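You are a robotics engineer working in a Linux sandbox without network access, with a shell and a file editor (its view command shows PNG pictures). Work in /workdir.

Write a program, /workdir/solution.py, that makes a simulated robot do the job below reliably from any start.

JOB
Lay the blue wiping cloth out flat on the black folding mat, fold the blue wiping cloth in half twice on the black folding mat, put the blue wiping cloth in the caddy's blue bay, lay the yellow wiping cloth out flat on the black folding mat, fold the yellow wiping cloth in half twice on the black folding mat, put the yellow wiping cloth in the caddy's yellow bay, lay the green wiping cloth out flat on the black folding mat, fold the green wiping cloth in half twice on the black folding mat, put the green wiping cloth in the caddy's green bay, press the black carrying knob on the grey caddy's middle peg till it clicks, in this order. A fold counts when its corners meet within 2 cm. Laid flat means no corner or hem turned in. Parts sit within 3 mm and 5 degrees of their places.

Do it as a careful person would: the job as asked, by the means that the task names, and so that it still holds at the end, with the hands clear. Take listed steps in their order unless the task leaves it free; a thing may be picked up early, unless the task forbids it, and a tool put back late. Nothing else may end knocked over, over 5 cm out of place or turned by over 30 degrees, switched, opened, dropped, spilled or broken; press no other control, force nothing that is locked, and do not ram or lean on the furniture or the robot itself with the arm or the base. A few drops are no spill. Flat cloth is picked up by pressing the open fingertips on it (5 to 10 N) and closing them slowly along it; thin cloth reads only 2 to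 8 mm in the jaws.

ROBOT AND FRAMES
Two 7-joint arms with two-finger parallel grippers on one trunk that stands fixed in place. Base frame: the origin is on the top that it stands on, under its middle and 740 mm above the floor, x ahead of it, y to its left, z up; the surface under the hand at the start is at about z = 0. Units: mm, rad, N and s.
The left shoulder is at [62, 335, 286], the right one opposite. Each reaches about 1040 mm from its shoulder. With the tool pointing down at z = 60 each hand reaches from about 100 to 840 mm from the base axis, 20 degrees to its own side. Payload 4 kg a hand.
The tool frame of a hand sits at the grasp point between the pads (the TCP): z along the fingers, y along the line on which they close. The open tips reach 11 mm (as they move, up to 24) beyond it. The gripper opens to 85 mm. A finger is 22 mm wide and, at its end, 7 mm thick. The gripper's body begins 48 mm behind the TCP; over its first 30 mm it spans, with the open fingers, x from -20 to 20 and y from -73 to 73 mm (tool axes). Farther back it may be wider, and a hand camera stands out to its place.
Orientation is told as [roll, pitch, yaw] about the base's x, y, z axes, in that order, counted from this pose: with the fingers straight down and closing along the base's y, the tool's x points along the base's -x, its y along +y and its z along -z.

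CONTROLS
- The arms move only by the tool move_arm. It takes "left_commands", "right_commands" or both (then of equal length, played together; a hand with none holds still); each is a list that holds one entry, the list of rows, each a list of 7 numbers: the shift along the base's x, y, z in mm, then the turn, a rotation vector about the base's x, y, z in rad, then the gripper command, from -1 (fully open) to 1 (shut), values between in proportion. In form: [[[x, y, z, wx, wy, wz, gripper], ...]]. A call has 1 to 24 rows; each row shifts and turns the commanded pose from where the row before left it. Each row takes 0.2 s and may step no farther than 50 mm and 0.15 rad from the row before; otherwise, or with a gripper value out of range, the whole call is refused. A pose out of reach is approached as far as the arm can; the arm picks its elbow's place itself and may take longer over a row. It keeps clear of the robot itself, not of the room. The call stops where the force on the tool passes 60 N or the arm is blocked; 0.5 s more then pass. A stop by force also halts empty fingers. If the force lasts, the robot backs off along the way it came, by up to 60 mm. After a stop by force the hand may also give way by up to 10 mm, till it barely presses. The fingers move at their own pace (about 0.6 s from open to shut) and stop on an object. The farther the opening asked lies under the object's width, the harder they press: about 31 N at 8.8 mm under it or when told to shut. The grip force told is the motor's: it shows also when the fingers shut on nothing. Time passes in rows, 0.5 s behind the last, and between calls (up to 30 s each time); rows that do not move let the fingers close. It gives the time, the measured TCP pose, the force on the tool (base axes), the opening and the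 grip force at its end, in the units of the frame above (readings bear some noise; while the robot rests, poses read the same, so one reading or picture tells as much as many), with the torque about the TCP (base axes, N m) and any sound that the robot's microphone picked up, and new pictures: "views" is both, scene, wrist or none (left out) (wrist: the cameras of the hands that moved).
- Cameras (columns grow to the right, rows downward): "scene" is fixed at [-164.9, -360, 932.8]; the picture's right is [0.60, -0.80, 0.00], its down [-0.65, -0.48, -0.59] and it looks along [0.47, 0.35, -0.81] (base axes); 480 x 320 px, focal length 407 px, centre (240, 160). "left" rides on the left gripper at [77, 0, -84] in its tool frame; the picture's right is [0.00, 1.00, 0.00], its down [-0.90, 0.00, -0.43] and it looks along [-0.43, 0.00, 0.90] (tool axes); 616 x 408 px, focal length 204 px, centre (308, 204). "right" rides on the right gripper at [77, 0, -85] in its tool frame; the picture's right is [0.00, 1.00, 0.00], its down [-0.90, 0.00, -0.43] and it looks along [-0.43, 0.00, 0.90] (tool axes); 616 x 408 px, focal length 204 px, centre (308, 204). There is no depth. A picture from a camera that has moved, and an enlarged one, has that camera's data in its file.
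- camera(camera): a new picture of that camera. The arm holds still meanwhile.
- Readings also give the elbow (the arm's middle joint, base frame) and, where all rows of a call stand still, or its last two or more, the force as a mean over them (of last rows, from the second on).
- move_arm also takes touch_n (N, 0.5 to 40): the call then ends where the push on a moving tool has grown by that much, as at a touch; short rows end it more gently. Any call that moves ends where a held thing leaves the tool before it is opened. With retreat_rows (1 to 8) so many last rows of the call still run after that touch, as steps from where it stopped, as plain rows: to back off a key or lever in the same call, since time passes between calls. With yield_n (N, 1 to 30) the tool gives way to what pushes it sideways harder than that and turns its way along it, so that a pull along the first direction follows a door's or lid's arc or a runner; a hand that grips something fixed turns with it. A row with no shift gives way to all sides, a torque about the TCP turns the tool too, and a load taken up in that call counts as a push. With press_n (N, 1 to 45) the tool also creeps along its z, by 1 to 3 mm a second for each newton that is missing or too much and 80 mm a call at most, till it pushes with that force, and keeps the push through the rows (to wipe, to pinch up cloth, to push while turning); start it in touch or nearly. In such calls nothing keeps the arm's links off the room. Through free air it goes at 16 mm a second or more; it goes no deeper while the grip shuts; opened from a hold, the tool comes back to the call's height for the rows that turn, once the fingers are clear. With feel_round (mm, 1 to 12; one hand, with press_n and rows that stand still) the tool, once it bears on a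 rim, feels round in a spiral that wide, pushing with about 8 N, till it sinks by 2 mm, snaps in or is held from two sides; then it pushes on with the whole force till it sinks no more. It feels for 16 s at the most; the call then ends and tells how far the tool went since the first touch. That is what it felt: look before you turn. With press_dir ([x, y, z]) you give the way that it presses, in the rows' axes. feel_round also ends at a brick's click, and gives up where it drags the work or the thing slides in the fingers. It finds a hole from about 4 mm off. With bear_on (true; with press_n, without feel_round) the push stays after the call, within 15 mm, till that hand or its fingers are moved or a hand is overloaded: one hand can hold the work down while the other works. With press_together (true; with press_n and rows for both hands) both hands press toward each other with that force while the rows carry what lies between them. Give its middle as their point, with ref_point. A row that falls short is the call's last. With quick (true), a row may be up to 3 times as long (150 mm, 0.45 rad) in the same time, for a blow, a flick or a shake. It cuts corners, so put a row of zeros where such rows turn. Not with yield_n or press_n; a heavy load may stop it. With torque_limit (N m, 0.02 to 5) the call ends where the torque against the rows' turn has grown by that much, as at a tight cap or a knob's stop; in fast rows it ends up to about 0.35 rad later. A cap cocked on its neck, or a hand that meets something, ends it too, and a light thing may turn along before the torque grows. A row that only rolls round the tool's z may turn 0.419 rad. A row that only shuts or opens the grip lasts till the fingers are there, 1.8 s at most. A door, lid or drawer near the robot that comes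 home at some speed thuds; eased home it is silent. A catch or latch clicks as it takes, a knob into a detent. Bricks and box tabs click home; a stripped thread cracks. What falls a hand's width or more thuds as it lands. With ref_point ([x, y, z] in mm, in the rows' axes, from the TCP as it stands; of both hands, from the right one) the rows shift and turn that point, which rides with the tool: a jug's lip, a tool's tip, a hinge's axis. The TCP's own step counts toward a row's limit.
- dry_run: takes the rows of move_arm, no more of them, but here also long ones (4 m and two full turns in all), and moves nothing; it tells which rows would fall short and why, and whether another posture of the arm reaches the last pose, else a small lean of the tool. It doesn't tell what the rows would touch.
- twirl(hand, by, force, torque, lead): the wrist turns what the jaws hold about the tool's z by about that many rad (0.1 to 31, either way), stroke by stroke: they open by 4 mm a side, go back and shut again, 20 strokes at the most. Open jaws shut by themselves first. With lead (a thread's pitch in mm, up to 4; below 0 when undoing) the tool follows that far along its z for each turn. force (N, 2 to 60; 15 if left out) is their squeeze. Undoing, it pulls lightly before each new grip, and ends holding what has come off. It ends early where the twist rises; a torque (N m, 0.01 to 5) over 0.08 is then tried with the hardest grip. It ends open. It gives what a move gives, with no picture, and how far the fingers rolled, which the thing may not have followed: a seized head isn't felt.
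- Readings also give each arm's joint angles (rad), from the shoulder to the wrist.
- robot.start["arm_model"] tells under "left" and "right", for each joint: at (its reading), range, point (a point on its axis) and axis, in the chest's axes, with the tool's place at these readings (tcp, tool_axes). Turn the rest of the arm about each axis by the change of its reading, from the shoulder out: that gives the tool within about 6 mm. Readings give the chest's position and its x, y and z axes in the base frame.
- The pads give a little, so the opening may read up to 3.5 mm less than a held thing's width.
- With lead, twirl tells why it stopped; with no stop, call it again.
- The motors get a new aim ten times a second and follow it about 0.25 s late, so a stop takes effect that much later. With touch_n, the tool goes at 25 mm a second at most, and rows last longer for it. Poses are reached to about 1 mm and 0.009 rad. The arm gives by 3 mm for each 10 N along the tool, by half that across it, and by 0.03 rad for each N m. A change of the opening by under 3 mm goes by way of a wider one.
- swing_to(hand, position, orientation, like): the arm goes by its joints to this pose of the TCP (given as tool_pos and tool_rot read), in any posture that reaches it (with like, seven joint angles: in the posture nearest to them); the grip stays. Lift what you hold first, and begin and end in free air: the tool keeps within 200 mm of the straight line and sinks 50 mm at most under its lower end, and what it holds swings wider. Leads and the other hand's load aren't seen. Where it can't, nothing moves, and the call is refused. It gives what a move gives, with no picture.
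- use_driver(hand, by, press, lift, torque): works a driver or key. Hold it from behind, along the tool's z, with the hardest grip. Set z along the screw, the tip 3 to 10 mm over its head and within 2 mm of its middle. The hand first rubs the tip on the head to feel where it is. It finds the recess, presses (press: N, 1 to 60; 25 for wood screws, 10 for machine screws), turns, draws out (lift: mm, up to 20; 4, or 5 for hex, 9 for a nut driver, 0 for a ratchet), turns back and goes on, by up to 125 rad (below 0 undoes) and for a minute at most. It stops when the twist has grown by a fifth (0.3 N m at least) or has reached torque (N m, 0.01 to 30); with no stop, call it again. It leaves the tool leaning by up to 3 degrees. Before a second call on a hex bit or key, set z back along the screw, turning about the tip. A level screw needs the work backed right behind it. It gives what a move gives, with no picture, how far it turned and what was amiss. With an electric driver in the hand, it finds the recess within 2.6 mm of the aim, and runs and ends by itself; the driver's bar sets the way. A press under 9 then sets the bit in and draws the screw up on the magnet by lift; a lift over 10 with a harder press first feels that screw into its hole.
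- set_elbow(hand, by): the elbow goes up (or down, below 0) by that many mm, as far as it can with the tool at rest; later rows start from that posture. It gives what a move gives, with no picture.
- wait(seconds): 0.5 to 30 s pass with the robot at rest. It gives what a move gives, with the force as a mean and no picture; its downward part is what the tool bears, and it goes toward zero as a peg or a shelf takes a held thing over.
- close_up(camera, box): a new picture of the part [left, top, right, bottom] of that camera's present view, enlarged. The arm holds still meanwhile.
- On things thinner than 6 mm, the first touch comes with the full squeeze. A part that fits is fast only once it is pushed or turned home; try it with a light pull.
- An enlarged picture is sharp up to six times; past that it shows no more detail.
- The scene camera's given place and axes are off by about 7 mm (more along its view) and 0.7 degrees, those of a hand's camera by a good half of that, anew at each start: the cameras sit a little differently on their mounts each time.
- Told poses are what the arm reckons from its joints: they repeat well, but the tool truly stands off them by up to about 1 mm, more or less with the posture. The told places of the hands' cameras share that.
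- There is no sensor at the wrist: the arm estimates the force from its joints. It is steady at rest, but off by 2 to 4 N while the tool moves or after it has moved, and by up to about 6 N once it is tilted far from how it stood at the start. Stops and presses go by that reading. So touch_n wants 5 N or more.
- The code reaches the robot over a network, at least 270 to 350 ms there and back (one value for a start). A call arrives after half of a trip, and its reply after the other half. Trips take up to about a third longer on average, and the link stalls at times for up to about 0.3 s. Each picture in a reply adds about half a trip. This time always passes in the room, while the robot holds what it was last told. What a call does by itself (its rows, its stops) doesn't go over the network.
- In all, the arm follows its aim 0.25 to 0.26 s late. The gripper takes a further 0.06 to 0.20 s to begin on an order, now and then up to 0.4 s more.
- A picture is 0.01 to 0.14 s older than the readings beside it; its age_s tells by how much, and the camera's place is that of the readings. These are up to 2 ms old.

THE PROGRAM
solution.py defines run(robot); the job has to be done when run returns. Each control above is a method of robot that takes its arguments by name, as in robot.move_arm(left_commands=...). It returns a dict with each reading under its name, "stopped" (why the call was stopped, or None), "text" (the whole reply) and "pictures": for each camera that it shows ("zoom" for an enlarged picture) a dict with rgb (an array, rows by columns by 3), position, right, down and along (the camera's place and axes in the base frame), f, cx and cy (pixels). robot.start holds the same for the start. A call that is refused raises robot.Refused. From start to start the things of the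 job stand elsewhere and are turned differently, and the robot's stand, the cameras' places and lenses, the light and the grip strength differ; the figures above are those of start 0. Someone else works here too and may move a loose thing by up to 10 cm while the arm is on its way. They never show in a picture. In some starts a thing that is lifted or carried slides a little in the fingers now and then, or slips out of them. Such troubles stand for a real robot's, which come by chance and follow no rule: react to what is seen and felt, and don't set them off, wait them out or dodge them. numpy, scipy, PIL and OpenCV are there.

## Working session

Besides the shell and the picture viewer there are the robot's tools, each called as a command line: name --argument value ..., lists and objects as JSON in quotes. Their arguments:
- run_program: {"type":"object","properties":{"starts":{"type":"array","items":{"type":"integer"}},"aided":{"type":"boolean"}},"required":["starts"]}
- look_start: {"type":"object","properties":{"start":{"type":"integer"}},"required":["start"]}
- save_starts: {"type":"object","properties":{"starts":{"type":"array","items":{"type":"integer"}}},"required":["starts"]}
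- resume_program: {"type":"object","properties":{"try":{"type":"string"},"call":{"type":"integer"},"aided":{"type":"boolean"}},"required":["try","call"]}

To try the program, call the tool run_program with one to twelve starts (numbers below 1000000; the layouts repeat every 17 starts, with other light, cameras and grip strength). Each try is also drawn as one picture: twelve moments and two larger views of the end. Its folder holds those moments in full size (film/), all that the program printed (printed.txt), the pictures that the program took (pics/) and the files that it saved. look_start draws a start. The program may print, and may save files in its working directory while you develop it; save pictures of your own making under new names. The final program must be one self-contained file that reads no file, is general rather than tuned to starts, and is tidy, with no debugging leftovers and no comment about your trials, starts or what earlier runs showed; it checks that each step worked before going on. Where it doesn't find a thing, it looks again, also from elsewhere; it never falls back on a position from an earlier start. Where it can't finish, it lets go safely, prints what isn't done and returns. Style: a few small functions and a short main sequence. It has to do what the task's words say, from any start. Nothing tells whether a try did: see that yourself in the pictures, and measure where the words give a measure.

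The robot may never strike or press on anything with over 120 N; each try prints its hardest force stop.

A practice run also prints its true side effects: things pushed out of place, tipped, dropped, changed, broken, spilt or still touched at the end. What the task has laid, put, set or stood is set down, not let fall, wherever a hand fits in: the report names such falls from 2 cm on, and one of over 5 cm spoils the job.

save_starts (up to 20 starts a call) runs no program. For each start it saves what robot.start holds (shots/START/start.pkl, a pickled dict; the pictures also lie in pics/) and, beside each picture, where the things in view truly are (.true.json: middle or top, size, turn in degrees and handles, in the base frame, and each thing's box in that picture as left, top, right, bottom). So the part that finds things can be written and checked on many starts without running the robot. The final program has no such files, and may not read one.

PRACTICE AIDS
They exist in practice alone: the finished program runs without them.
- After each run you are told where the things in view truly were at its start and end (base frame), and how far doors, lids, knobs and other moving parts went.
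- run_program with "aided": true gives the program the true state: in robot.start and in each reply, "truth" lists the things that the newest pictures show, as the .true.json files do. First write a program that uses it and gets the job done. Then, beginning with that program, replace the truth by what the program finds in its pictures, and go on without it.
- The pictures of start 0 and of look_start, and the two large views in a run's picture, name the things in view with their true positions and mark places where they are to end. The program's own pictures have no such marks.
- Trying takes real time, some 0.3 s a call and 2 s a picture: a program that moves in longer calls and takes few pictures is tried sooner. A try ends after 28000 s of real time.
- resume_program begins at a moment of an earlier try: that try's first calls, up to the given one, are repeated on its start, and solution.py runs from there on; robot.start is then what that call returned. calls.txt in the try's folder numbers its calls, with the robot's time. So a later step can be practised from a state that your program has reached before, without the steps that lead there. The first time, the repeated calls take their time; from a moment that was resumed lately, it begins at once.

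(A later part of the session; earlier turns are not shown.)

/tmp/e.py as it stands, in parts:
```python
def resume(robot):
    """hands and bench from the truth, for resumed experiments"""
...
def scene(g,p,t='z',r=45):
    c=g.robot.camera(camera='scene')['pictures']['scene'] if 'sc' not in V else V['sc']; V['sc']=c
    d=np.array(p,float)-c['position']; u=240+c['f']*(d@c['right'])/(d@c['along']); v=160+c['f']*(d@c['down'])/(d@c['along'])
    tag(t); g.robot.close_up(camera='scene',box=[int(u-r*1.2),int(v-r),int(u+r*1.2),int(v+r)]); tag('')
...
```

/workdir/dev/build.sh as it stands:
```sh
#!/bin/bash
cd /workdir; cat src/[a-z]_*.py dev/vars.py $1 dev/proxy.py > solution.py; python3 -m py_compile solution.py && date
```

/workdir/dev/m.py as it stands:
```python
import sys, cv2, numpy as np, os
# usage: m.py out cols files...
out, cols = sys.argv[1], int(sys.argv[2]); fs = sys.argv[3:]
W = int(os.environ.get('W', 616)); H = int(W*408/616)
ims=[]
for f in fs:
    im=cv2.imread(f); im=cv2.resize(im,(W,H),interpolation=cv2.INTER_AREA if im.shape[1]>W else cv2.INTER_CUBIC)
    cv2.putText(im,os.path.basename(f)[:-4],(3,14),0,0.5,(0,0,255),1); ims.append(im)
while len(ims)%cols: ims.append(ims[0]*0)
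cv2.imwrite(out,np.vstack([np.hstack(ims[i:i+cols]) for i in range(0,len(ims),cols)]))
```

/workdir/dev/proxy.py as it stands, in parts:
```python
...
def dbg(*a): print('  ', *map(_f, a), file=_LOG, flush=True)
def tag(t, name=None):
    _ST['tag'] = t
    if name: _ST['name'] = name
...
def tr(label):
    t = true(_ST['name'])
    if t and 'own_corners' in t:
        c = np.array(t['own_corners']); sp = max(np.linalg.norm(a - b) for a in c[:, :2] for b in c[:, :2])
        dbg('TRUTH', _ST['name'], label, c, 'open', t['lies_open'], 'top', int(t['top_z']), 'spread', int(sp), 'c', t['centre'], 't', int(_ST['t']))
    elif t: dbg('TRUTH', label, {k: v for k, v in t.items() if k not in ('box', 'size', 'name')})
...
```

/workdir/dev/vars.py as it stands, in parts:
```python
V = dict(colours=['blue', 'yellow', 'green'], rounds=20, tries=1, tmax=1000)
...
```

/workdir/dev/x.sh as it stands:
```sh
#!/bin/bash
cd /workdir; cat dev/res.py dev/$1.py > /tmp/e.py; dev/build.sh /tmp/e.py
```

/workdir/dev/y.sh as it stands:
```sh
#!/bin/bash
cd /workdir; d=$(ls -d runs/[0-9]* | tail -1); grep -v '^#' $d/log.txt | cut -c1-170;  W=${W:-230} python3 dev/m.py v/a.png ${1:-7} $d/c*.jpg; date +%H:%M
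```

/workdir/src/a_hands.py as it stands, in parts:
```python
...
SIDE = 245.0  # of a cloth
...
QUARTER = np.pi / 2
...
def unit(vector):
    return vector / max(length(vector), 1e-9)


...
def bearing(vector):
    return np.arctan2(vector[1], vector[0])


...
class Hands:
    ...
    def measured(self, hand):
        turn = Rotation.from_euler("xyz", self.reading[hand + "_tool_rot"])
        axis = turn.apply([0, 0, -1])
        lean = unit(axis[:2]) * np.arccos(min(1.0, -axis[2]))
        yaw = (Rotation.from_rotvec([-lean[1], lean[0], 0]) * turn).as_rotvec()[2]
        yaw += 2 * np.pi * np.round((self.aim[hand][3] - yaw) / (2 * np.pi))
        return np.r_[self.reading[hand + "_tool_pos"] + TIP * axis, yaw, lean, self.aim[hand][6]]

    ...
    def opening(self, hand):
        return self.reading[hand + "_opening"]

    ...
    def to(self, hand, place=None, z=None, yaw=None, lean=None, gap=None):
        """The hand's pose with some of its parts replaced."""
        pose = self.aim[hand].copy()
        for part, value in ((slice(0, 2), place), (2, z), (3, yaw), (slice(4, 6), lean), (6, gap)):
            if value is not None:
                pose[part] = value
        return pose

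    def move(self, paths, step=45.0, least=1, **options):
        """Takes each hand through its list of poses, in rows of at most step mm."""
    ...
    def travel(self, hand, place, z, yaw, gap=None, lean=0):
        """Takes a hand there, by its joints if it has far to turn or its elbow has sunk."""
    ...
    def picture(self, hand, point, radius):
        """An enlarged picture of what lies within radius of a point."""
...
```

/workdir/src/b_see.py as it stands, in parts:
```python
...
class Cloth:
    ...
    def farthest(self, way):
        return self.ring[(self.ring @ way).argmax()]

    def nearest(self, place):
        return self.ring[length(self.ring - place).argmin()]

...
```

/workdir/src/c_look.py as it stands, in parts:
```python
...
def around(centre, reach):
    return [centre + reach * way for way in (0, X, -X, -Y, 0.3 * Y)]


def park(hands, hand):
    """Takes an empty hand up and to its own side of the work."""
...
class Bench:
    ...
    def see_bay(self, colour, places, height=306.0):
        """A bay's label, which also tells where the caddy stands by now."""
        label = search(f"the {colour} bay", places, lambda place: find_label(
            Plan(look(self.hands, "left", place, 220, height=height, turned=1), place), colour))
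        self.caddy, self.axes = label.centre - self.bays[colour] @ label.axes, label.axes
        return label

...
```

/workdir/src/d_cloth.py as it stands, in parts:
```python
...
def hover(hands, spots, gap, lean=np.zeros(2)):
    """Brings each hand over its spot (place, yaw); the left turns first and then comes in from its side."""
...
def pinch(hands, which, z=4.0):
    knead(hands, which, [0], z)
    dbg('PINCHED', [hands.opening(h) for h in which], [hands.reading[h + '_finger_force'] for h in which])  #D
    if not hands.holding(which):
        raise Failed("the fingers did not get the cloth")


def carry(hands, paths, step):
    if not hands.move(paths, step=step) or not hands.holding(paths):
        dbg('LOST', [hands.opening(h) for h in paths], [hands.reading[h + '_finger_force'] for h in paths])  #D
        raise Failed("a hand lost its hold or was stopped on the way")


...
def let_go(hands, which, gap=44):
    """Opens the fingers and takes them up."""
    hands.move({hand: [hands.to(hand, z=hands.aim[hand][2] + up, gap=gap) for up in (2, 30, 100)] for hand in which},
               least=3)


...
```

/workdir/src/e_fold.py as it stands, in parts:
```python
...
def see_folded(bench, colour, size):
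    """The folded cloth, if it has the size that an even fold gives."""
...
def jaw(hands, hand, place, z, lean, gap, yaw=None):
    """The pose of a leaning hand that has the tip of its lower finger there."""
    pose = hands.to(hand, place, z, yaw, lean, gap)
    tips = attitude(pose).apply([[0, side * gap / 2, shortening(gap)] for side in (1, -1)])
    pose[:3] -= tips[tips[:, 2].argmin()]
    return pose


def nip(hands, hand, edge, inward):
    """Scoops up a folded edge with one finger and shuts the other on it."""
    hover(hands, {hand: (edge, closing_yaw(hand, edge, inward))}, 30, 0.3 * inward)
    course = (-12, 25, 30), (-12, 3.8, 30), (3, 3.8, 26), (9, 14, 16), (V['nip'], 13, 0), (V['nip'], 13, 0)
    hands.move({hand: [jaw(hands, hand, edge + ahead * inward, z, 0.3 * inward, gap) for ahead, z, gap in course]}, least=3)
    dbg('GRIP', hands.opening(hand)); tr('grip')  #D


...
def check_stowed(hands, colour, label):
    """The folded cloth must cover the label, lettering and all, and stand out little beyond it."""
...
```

View /workdir/v/a.png

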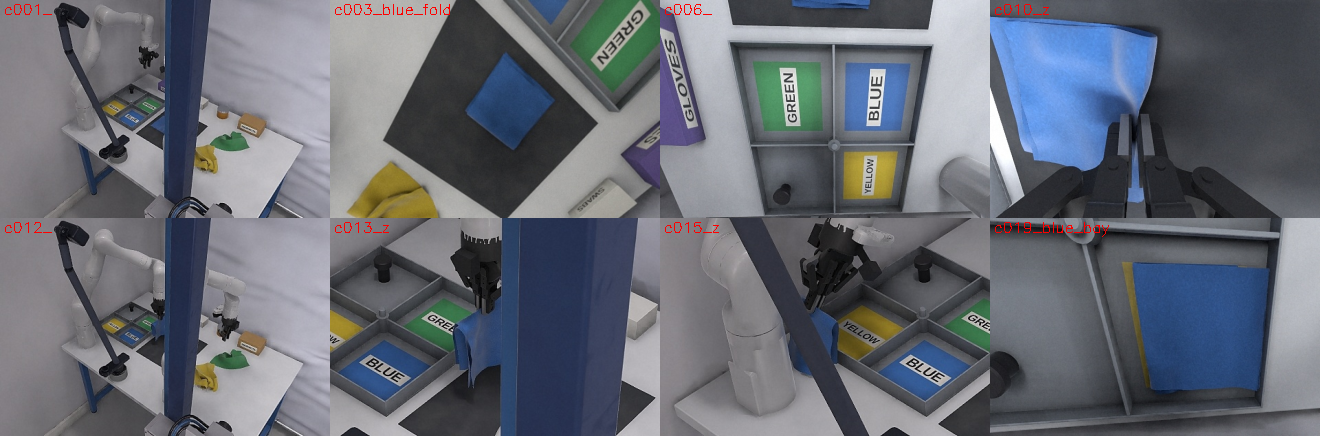

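```bash
cd /workdir; ls dev; grep -l "stow\|pack" dev/e*.py
```

```text
base.py
build.sh
data.py
e1.py
e10.py
e11.py
e12.py
e13.py
e14.py
e15.py
e16.py
e17.py
e18.py
e19.py
e2.py
e20.py
e21.py
e22.py
e23.py
e24.py
e25.py
e3.py
e35.py
e36.py
e37.py
e38.py
e39.py
e4.py
e40.py
e41.py
e42.py
e43.py
e46.py
e47.py
e48.py
e5.py
e51.py
e52.py
e53.py
e54.py
e55.py
e57.py
e58.py
e59.py
e6.py
e60.py
e61.py
e62.py
e63.py
e64.py
e65.py
e68.py
e69.py
e7.py
e70.py
e74.py
e8.py
e9.py
ed.py
k.py
l2.sh
last.sh
lay.py
m.py
montage.py
proxy.py
res.py
s.sh
show.sh
skip.py
sum.py
t1.py
t10.py
t11.py
t12.py
t2.py
t3.py
t4.py
t5.py
t6.py
t7.py
t8.py
t9.py
txt.py
vars.py
vis.py
x.sh
y.sh
z.sh
dev/e25.py
dev/e55.py
dev/e65.py
dev/e68.py
dev/e70.py
dev/e74.py
```

```bash
cd /workdir
cat > dev/e75.py <<'E'
V['cal']=dict(right=[4.3,2.2,-1.1],left=[3.4,3.7,.4]); V['pics']=1
def shot(hands,h='right'):
    tag('z'); hands.picture(h, hands.measured(h)[:3], 70); tag('')
def stowB(hands, pack, colour, label):
    (side, along), way = pack.box.axes, label.axes[1]
    hand, other, lean = 'right', 'left', 0.75 * along
    nip(hands, "left", pack.farthest(side - along), unit(along - side))
    nipped = hands.place('left'); edge = pack.nearest(pack.centre - 62 * along)
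    carry(hands, {other: [hands.to(other, nipped - 12 * side + 12 * along, 58, lean=-0.6 * side - 0.1 * along)]}, 15)
    tr('raised')
    hands.travel(hand, edge - 30 * along - 10 * side, 70, bearing(-side), 60, lean)
    shot(hands)
    place = edge + 22 * along
    hands.move({hand: [jaw(hands, hand, place - 40 * along, 11, lean, 60)]}, step=20)
    hands.move({hand: [jaw(hands, hand, place, 11, lean, 60)]}, step=8)
    shot(hands); tr('in')
    hands.move({hand: [jaw(hands, hand, place, 11, lean, gap) for gap in (45, 30, 15, 0, 0)],
                other: [hands.to(other, nipped + (3 - 0.25 * z) * (side - along), z) for z in (48, 38, 30, 22, 20)]}, least=2)
    let_go(hands, [other], 30)
    hands.move({other: [hands.to(other, nipped + 80 * side + 80 * along, 160, lean=0)]})
    shot(hands); dbg('CLAMP', hands.opening(hand)); tr('clamp')
    hands.travel("left", np.array([640.0, 280.0]), 250, QUARTER)
    carry(hands, {hand: [hands.to(hand, place + back * along, z) for back, z in ((25, 60), (55, 110), (70, 160))]}, 15)
    tr('hang'); scene(hands, hands.measured(hand)[:3]-[0,0,50])
    course = [hands.to(hand, label.centre + ahead * way, z, label.angle - np.pi, lean * way) for ahead, z, lean in
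              ((60, 160, .75), (60, 125, .75), (30, 90, .75), (0, 60, 0.7), (-20, 35, 0.6), (-40, 13, 0.4))]
    carry(hands, {hand: course[:2]}, 20)
    tr('up'); scene(hands, hands.measured(hand)[:3]-[0,0,50])
    carry(hands, {hand: course[2:]}, 12)
    tr('down'); shot(hands)
    let_go(hands, [hand], 20)
    park(hands, hand)
def run(robot):
    g,b=resume(robot); V['lean']=.6; V['z']=120; V['nip']=15
    pack=see_folded(b,'blue',(SIDE/2,SIDE/2))
    park(g,'right'); label=b.see_bay('yellow', around(b.caddy - 20 * Y, 70))
    stowB(g,pack,'blue',label); check_stowed(g,'blue',label)
E
dev/x.sh e75
```

```text
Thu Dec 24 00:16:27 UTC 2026
```

resume_program --try "067_start23" --call 92 --aided true

```text
start 23: the program ran to its end; ended at 343 s after 31 calls; force stops 0; side effects: none; picture: runs/075_start23/film.png
truly, at the start (base frame, mm): blue wiping cloth middle [374.0, -57.0, 20.0], its own corners [[415.0, 31.0, 3.0], [406.0, -72.0, 3.0], [375.0, -175.0, 3.0], [318.0, -11.0, 22.0]], 32% lying open; black folding mat top [360.0, -95.0, 2.0], turned -90.0 degrees; caddy's blue bay top [278.0, 165.0, 4.0], turned -90.0 degrees; yellow wiping cloth middle [275.0, -389.0, 15.0], its own corners [[225.0, -398.0, 25.0], [237.0, -458.0, 1.0], [407.0, -368.0, 4.0], [226.0, -275.0, 5.0]], 43% lying open; caddy's yellow bay top [278.0, 330.0, 4.0], turned -90.0 degrees; green wiping cloth middle [492.0, -421.0, 14.0], its own corners [[391.0, -338.0, 1.0], [535.0, -395.0, 1.0], [592.0, -435.0, 1.0], [520.0, -530.0, 7.0]], 40% lying open; caddy's green bay top [443.0, 165.0, 4.0], turned -90.0 degrees; black carrying knob middle [474.0, 357.0, 29.0], turned -14.0 degrees; grey caddy middle [360.0, 248.0, 27.0], turned -90.0 degrees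; glove box middle [670.0, 140.0, 30.0], turned -93.0 degrees; swab box middle [670.0, -70.0, 23.0], turned -91.0 degrees; hand paste tin middle [670.0, -260.0, 30.0], turned -90.0 degrees; hairnet box middle [670.0, -460.0, 35.0], turned -87.0 degrees
truly, at the end (base frame, mm): blue wiping cloth middle [275.0, 310.0, 10.0], its own corners [[230.0, 378.0, 5.0], [220.0, 355.0, 12.0], [220.0, 359.0, 12.0], [220.0, 376.0, 5.0]], 24% lying open; black folding mat top [360.0, -95.0, 2.0], turned -90.0 degrees; caddy's blue bay top [278.0, 165.0, 4.0], turned -90.0 degrees; yellow wiping cloth middle [275.0, -389.0, 15.0], its own corners [[225.0, -398.0, 25.0], [237.0, -458.0, 1.0], [407.0, -368.0, 4.0], [226.0, -275.0, 5.0]], 43% lying open; caddy's yellow bay top [278.0, 330.0, 4.0], turned -90.0 degrees; green wiping cloth middle [492.0, -421.0, 14.0], its own corners [[391.0, -338.0, 1.0], [535.0, -395.0, 1.0], [592.0, -435.0, 1.0], [520.0, -530.0, 7.0]], 40% lying open; caddy's green bay top [443.0, 165.0, 4.0], turned -90.0 degrees; black carrying knob middle [474.0, 357.0, 29.0], turned -14.0 degrees; grey caddy middle [360.0, 248.0, 27.0], turned -90.0 degrees; hairnet box middle [670.0, -460.0, 35.0], turned -87.0 degrees; hand paste tin middle [670.0, -260.0, 30.0], turned -90.0 degrees
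try: _run(_Proxy(robot))
         ~~~~^^^^^^^^^^^^^^^
  File "solution.py", line 1164, in run
    stowB(g,pack,'blue',label); check_stowed(g,'blue',label)
                                ~~~~~~~~~~~~^^^^^^^^^^^^^^^^
  File "solution.py", line 963, in check_stowed
    raise Failed(f"the {colour} cloth does not lie folded in its bay")
<run_path>.Failed: the blue cloth does not lie folded in its bay
```

```bash
cd /workdir; W=330 dev/y.sh 4
```

```text
   FOLDED [129,126] 0.96 0.01 [361,-32] 26.16
   TRUTH blue folded [[304,29,3],[303,20,8],[300,27,7],[302,31,4]] open 0.27 top 16 spread 11 c [360,-30,5] t 278
   GRIP 1.90
   TRUTH blue grip [[304,23,3],[310,7,10],[309,10,9],[302,23,3]] open 0.26 top 33 spread 17 c [365,-37,7] t 289
   TRUTH blue raised [[309,17,3],[312,2,10],[312,4,9],[307,18,3]] open 0.21 top 67 spread 16 c [360,-43,21] t 291
   TRUTH blue in [[311,12,3],[315,-9,9],[313,-3,9],[309,12,3]] open 0.19 top 64 spread 21 c [364,-45,18] t 305
   CLAMP 2.70
   TRUTH blue clamp [[303,7,3],[308,-16,13],[307,-8,11],[301,7,3]] open 0.22 top 45 spread 24 c [362,-52,12] t 313
   TRUTH blue hang [[318,-3,69],[310,48,124],[309,32,100],[317,9,74]] open 0.14 top 193 spread 51 c [361,3,140] t 319
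   TRUTH blue up [[234,394,35],[227,444,89],[225,429,67],[233,407,40]] open 0.14 top 159 spread 50 c [277,398,106] t 326
   TRUTH blue down [[230,378,5],[224,352,18],[221,359,12],[220,376,5]] open 0.20 top 53 spread 26 c [276,317,16] t 330
   TRUTH blue bay [[230,378,5],[220,355,12],[220,359,12],[220,376,5]] open 0.24 top 34 spread 25 c [275,310,10] t 342
   STOWED [123,126] 0.93 [0,-20] 0.90 0.08
   EXC Traceback (most recent call last):
  File "solution.py", line 1215, in run
    try: _run(_Proxy(robot))
         ~~~~^^^^^^^^^^^^^^^
  File "solution.py", line 1164, in run
    stowB(g,pack,'blue',label); check_stowed(g,'blue',label)
                                ~~~~~~~~~~~~^^^^^^^^^^^^^^^^
  File "solution.py", line 963, in check_stowed
    raise Failed(f"the {colour} cloth does not lie folded in its bay")
<run_path>.Failed: the blue cloth does not lie folded in its bay

00:19
```

View /workdir/v/a.png

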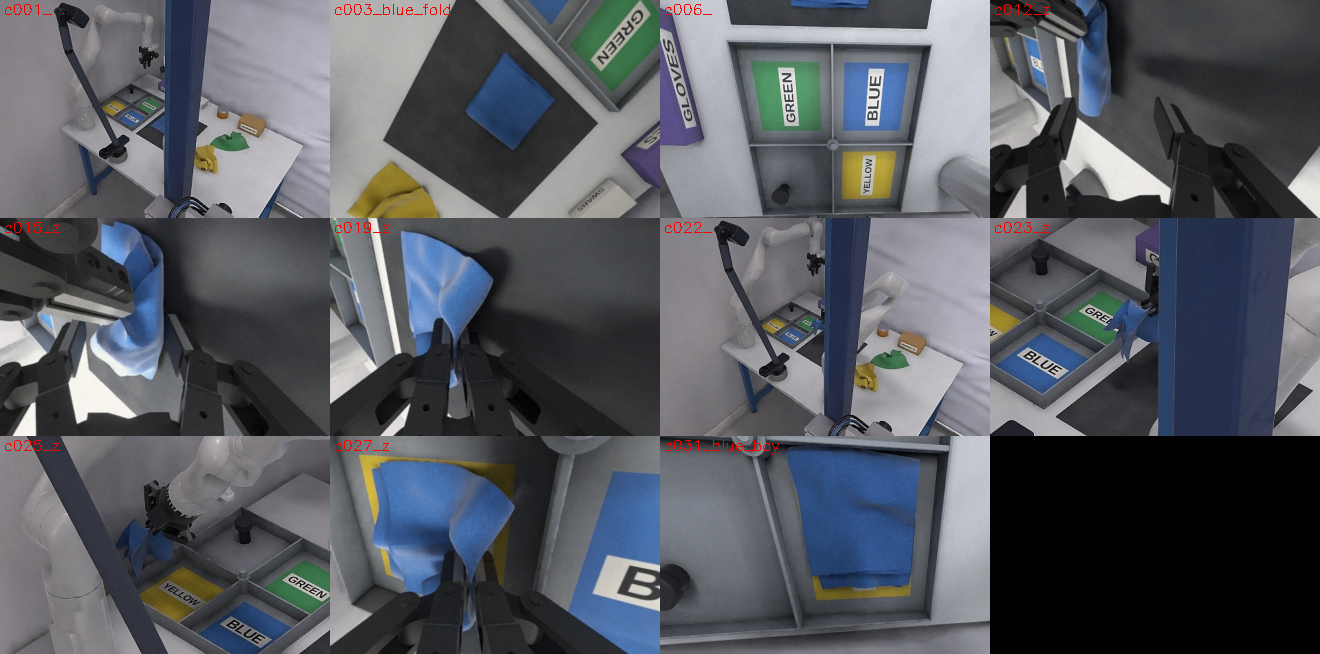

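```bash
cd /workdir; cat dev/e69.py; grep -v TRUTH runs/075_start23/log.txt | cut -c1-190 | sed -n 6,26p; for r in 069 070 071 073; do echo $r; grep -h "GRIP\|TRUTH" runs/${r}_start23/log.txt | cut -c1-130; done
```

```text
V['cal']=dict(right=[4.3,2.2,-1.1],left=[3.4,3.7,.4])
def run(robot):
    g,b=resume(robot); R='right'
    for t,path in ((.3,((-12,25,30),(-12,3.8,30),(3,3.8,24),(9,14,18),(11,14,0),(11,14,0))),
                   (.35,((-16,25,30),(-16,4.2,30),(2,4.2,14),(6,8,8),(13,8,0),(13,8,0))),
                   (.5,((-16,25,34),(-16,5.2,34),(2,5.2,20),(17,9,0),(17,9,0)))):
        pk=b.see_cloth('blue',radius=160); tr('see'); sd,al=pk.box.axes; inw=unit(al-sd); M=pk.farthest(-inw); dbg(M)
        hover(g,{R:(M,bearing(-across(inw)))},30,t*inw)
        g.move({R:[jaw(g,R,M+a*inw,z,t*inw,gap) for a,z,gap in path]},least=3); dbg('grip',g.opening(R)); tr('grip')
        tag('z'); g.picture(R,g.measured(R)[:3],45); tag('')
        p=g.place(R)
        g.move({R:[g.to(R,p+15*inw,60)]},step=15); dbg(g.opening(R)); tr('up')
        tag('z'); g.picture(R,g.measured(R)[:3],70); tag('')
        g.move({R:[g.to(R,p-10*inw,9)]},step=15); let_go(g,[R],20)
    b.see_cloth('blue',radius=160); tr('see')
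#5 [5] t=282.5 move_  l=[361,239,330] y1.6 F[2,-3,3] o=30.0/0.0 e[83,327]
#6 [6] t=282.5 close  
#7 [8] t=285.3 move_  l=[428,-98,112] y0.8 F[-3,0,-1] o=30.0/0.1 e[320,79]
#8 [18] t=289.8 move_  l=[418,-86,37] y0.8 F[0,0,1] o=1.9/41.8 e[326,74]
   GRIP 1.90
#9 [23] t=291.6 move_  l=[414,-68,77] y0.9 F[-2,-1,0] o=1.6/41.8 e[399,168]
#10 [42] t=299.6 swing  r=[352,-126,174] y-3.1 F[0,0,1] o=20.0/0.0 e[179,-291]
#11 [50] t=301.8 move_  r=[352,-141,88] y-3.1 F[0,0,1] o=60.5/0.0 e[300,-562]
#12 [51] t=301.8 close z 
#13 [55] t=303.7 move_  r=[362,-104,45] y-3.1 F[0,0,0] o=60.5/0.1 e[362,-536]
#14 [60] t=305.6 move_  r=[361,-64,45] y-3.1 F[0,-1,0] o=60.5/0.0 e[385,-494]
#15 [61] t=305.6 close z 
#16 [75] t=308.9 move_  l=[423,-78,41] y0.9 F[-4,0,5] o=1.9/41.8 e[409,157] r=[362,-89,29] y-3.1 F[1,2,0] o=2.7/41.3 e[381,-522]
#17 [87] t=311.5 move_  l=[425,-77,139] y0.9 F[-1,0,-1] o=30.0/0.1 e[389,169]
#18 [95] t=313.5 move_  l=[492,-1,184] y0.8 F[-1,-1,0] o=30.0/0.1 e[287,203]
#19 [96] t=313.5 close z 
   CLAMP 2.70
#20 [105] t=316.5 move_  l=[640,278,273] y1.6 F[-1,0,2] o=30.0/0.2 e[329,314]
#21 [120] t=319.8 move_  r=[361,-20,177] y-3.1 F[0,0,0] o=2.7/41.2 e[289,-449]
#22 [121] t=319.8 camer  
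#23 [123] t=319.8 close z 
069
   TRUTH blue see [[304,29,3],[303,20,8],[300,27,7],[302,31,4]] open 0.27 top 16 spread 11 c [360,-30,5] t 278
   TRUTH blue grip [[306,26,3],[312,16,10],[311,19,9],[305,28,3]] open 0.27 top 20 spread 13 c [365,-34,5] t 298
   TRUTH blue up [[307,27,3],[312,18,10],[312,20,9],[306,28,3]] open 0.23 top 66 spread 11 c [362,-32,17] t 300
   TRUTH blue see [[312,25,3],[318,18,10],[317,19,9],[311,27,3]] open 0.27 top 17 spread 11 c [369,-38,5] t 308
   TRUTH blue grip [[315,25,3],[322,17,11],[322,17,9],[314,26,4]] open 0.26 top 28 spread 12 c [372,-38,6] t 325
   TRUTH blue up [[320,27,3],[327,20,11],[326,18,9],[320,28,4]] open 0.22 top 66 spread 11 c [369,-37,17] t 327
   TRUTH blue see [[320,21,3],[328,15,11],[327,13,10],[319,21,3]] open 0.27 top 23 spread 11 c [376,-43,6] t 334
   TRUTH blue grip [[318,24,3],[327,17,11],[326,16,10],[317,24,3]] open 0.27 top 28 spread 12 c [374,-40,6] t 340
   TRUTH blue up [[323,24,3],[331,17,11],[330,15,9],[322,24,4]] open 0.23 top 65 spread 12 c [374,-39,17] t 342
   TRUTH blue see [[322,19,3],[332,13,11],[331,11,10],[321,19,3]] open 0.27 top 23 spread 12 c [379,-46,6] t 349
070
   TRUTH blue folded [[304,29,3],[303,20,8],[300,27,7],[302,31,4]] open 0.27 top 16 spread 11 c [360,-30,5] t 278
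   GRIP 0.80
   TRUTH blue grip [[304,29,3],[303,21,8],[300,27,6],[302,31,4]] open 0.28 top 18 spread 10 c [359,-30,5] t 302
071
   TRUTH blue folded [[304,29,3],[303,20,8],[300,27,7],[302,31,4]] open 0.27 top 16 spread 11 c [360,-30,5] t 278
   GRIP 1.90
   TRUTH blue grip [[305,27,3],[307,18,8],[305,22,7],[303,29,4]] open 0.26 top 23 spread 11 c [362,-32,6] t 304
   TRUTH blue in [[295,14,3],[301,3,10],[301,6,9],[293,15,3]] open 0.22 top 74 spread 14 c [351,-42,20] t 313
   TRUTH blue clamp [[282,-6,3],[299,-9,10],[299,-5,9],[280,-5,3]] open 0.27 top 32 spread 19 c [355,-52,8] t 321
073
   TRUTH blue folded [[304,29,3],[303,20,8],[300,27,7],[302,31,4]] open 0.27 top 16 spread 11 c [360,-30,5] t 278
   GRIP 1.60
   TRUTH blue grip [[305,28,3],[307,18,9],[306,22,8],[303,30,4]] open 0.26 top 21 spread 12 c [362,-32,6] t 301
   TRUTH blue corner [[309,23,3],[325,19,10],[325,21,9],[308,25,3]] open 0.23 top 77 spread 18 c [370,-31,18] t 306
   TRUTH blue in [[309,23,3],[325,19,10],[324,21,9],[307,25,3]] open 0.23 top 77 spread 18 c [369,-31,18] t 311
   TRUTH blue clamp [[310,33,3],[321,28,11],[321,31,10],[308,36,3]] open 0.26 top 35 spread 15 c [367,-28,8] t 321
   TRUTH blue up [[146,285,24],[163,290,27],[163,285,30],[150,282,20]] open 0.11 top 143 spread 17 c [167,340,81] t 335
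   TRUTH blue bay [[223,286,9],[240,286,5],[240,283,5],[225,280,7]] open 0.28 top 25 spread 17 c [290,340,8] t 344
```

```bash
cd /workdir
cat > dev/e76.py <<'E'
V['cal']=dict(right=[4.3,2.2,-1.1],left=[3.4,3.7,.4]); V['pics']=1
def shot(hands,h='left',r=90):
    tag('z'); hands.picture(h, hands.measured(h)[:3], r); tag('')
def stowB(hands, pack, colour, label):
    (side, along) = pack.box.axes
    out = unit(along - side); way = unit(label.axes[1]-label.axes[0]); hand='left'
    tip = pack.box.centre + (pack.box.size * (-.5,.5)) @ pack.box.axes
    dbg('TIP', tip, pack.farthest(out))
    place = tip - V['in'] * out
    hover(hands, {hand: (place, bearing(out))}, 2*V['in']+30)
    pinch(hands, [hand], 3); tr('pinch'); shot(hands)
    carry(hands, {hand: [hands.to(hand, place - back * out, z) for back, z in ((10, 60), (20, 130), (20, 190))]}, 15)
    tr('hang'); shot(hands); scene(hands, hands.measured(hand)[:3]-[0,0,50])
    end = label.centre + (88 - V['in']) * way
    course = [hands.to(hand, end - back * way, z, bearing(way)) for back, z in ((70, 190), (70, 130), (35, 90), (12, 50), (0, 8))]
    carry(hands, {hand: course[:2]}, 20)
    tr('up'); shot(hands); scene(hands, hands.measured(hand)[:3]-[0,0,50])
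    carry(hands, {hand: course[2:]}, 12)
    tr('down'); shot(hands)
    let_go(hands, [hand], 36)
def run(robot):
    g,b=resume(robot); V['in']=24
    pack=see_folded(b,'blue',(SIDE/2,SIDE/2))
    park(g,'right'); label=b.see_bay('blue', around(b.caddy - 20 * Y, 70))
    stowB(g,pack,'blue',label); check_stowed(g,'blue',label)
E
dev/x.sh e76
```

```text
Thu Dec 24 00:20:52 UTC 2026
```

resume_program --try "067_start23" --call 92 --aided true

```text
start 23: the program ran to its end; ended at 311 s after 22 calls; force stops 0; side effects: none; picture: runs/076_start23/film.png
truly, at the start (base frame, mm): blue wiping cloth middle [374.0, -57.0, 20.0], its own corners [[415.0, 31.0, 3.0], [406.0, -72.0, 3.0], [375.0, -175.0, 3.0], [318.0, -11.0, 22.0]], 32% lying open; black folding mat top [360.0, -95.0, 2.0], turned -90.0 degrees; caddy's blue bay top [278.0, 165.0, 4.0], turned -90.0 degrees; yellow wiping cloth middle [275.0, -389.0, 15.0], its own corners [[225.0, -398.0, 25.0], [237.0, -458.0, 1.0], [407.0, -368.0, 4.0], [226.0, -275.0, 5.0]], 43% lying open; caddy's yellow bay top [278.0, 330.0, 4.0], turned -90.0 degrees; green wiping cloth middle [492.0, -421.0, 14.0], its own corners [[391.0, -338.0, 1.0], [535.0, -395.0, 1.0], [592.0, -435.0, 1.0], [520.0, -530.0, 7.0]], 40% lying open; caddy's green bay top [443.0, 165.0, 4.0], turned -90.0 degrees; black carrying knob middle [474.0, 357.0, 29.0], turned -14.0 degrees; grey caddy middle [360.0, 248.0, 27.0], turned -90.0 degrees; glove box middle [670.0, 140.0, 30.0], turned -93.0 degrees; swab box middle [670.0, -70.0, 23.0], turned -91.0 degrees; hand paste tin middle [670.0, -260.0, 30.0], turned -90.0 degrees; hairnet box middle [670.0, -460.0, 35.0], turned -87.0 degrees
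truly, at the end (base frame, mm): blue wiping cloth middle [277.0, 173.0, 18.0], its own corners [[224.0, 225.0, 11.0], [221.0, 214.0, 19.0], [224.0, 226.0, 26.0], [221.0, 225.0, 13.0]], 20% lying open; caddy's blue bay top [278.0, 165.0, 4.0], turned -90.0 degrees; yellow wiping cloth middle [275.0, -389.0, 15.0], its own corners [[225.0, -398.0, 25.0], [237.0, -458.0, 1.0], [407.0, -368.0, 4.0], [226.0, -275.0, 5.0]], 43% lying open; caddy's yellow bay top [278.0, 330.0, 4.0], turned -90.0 degrees; green wiping cloth middle [492.0, -421.0, 14.0], its own corners [[391.0, -338.0, 1.0], [535.0, -395.0, 1.0], [592.0, -435.0, 1.0], [520.0, -530.0, 7.0]], 40% lying open; caddy's green bay top [443.0, 165.0, 4.0], turned -90.0 degrees; black carrying knob middle [474.0, 357.0, 29.0], turned -14.0 degrees; grey caddy middle [360.0, 248.0, 27.0], turned -90.0 degrees; hairnet box middle [670.0, -460.0, 35.0], turned -87.0 degrees; hand paste tin middle [670.0, -260.0, 30.0], turned -90.0 degrees
```

```bash
cd /workdir; W=400 dev/y.sh 4
```

```text
   FOLDED [129,126] 0.96 0.01 [361,-32] 26.16
   TRUTH blue folded [[304,29,3],[303,20,8],[300,27,7],[302,31,4]] open 0.27 top 16 spread 11 c [360,-30,5] t 278
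   TIP [296,30] [300,29]
   PINCHED [2.7] [33]
   TRUTH blue pinch [[302,25,12],[308,18,24],[305,23,28],[301,25,13]] open 0.21 top 32 spread 9 c [356,-26,10] t 292
   TRUTH blue hang [[315,13,195],[321,6,208],[318,11,213],[313,13,198]] open 0.14 top 213 spread 10 c [360,-26,156] t 296
   TRUTH blue up [[269,173,139],[275,166,152],[272,171,156],[268,174,141]] open 0.14 top 156 spread 10 c [315,134,100] t 300
   TRUTH blue down [[222,222,18],[229,214,32],[226,218,36],[220,222,22]] open 0.18 top 40 spread 12 c [277,173,17] t 305
   TRUTH blue bay [[224,225,11],[221,214,19],[224,226,26],[221,225,13]] open 0.20 top 39 spread 12 c [277,173,18] t 309
   STOWED [127,131] 0.88 [5.5,5.56] 0.99 0.07
00:22
```

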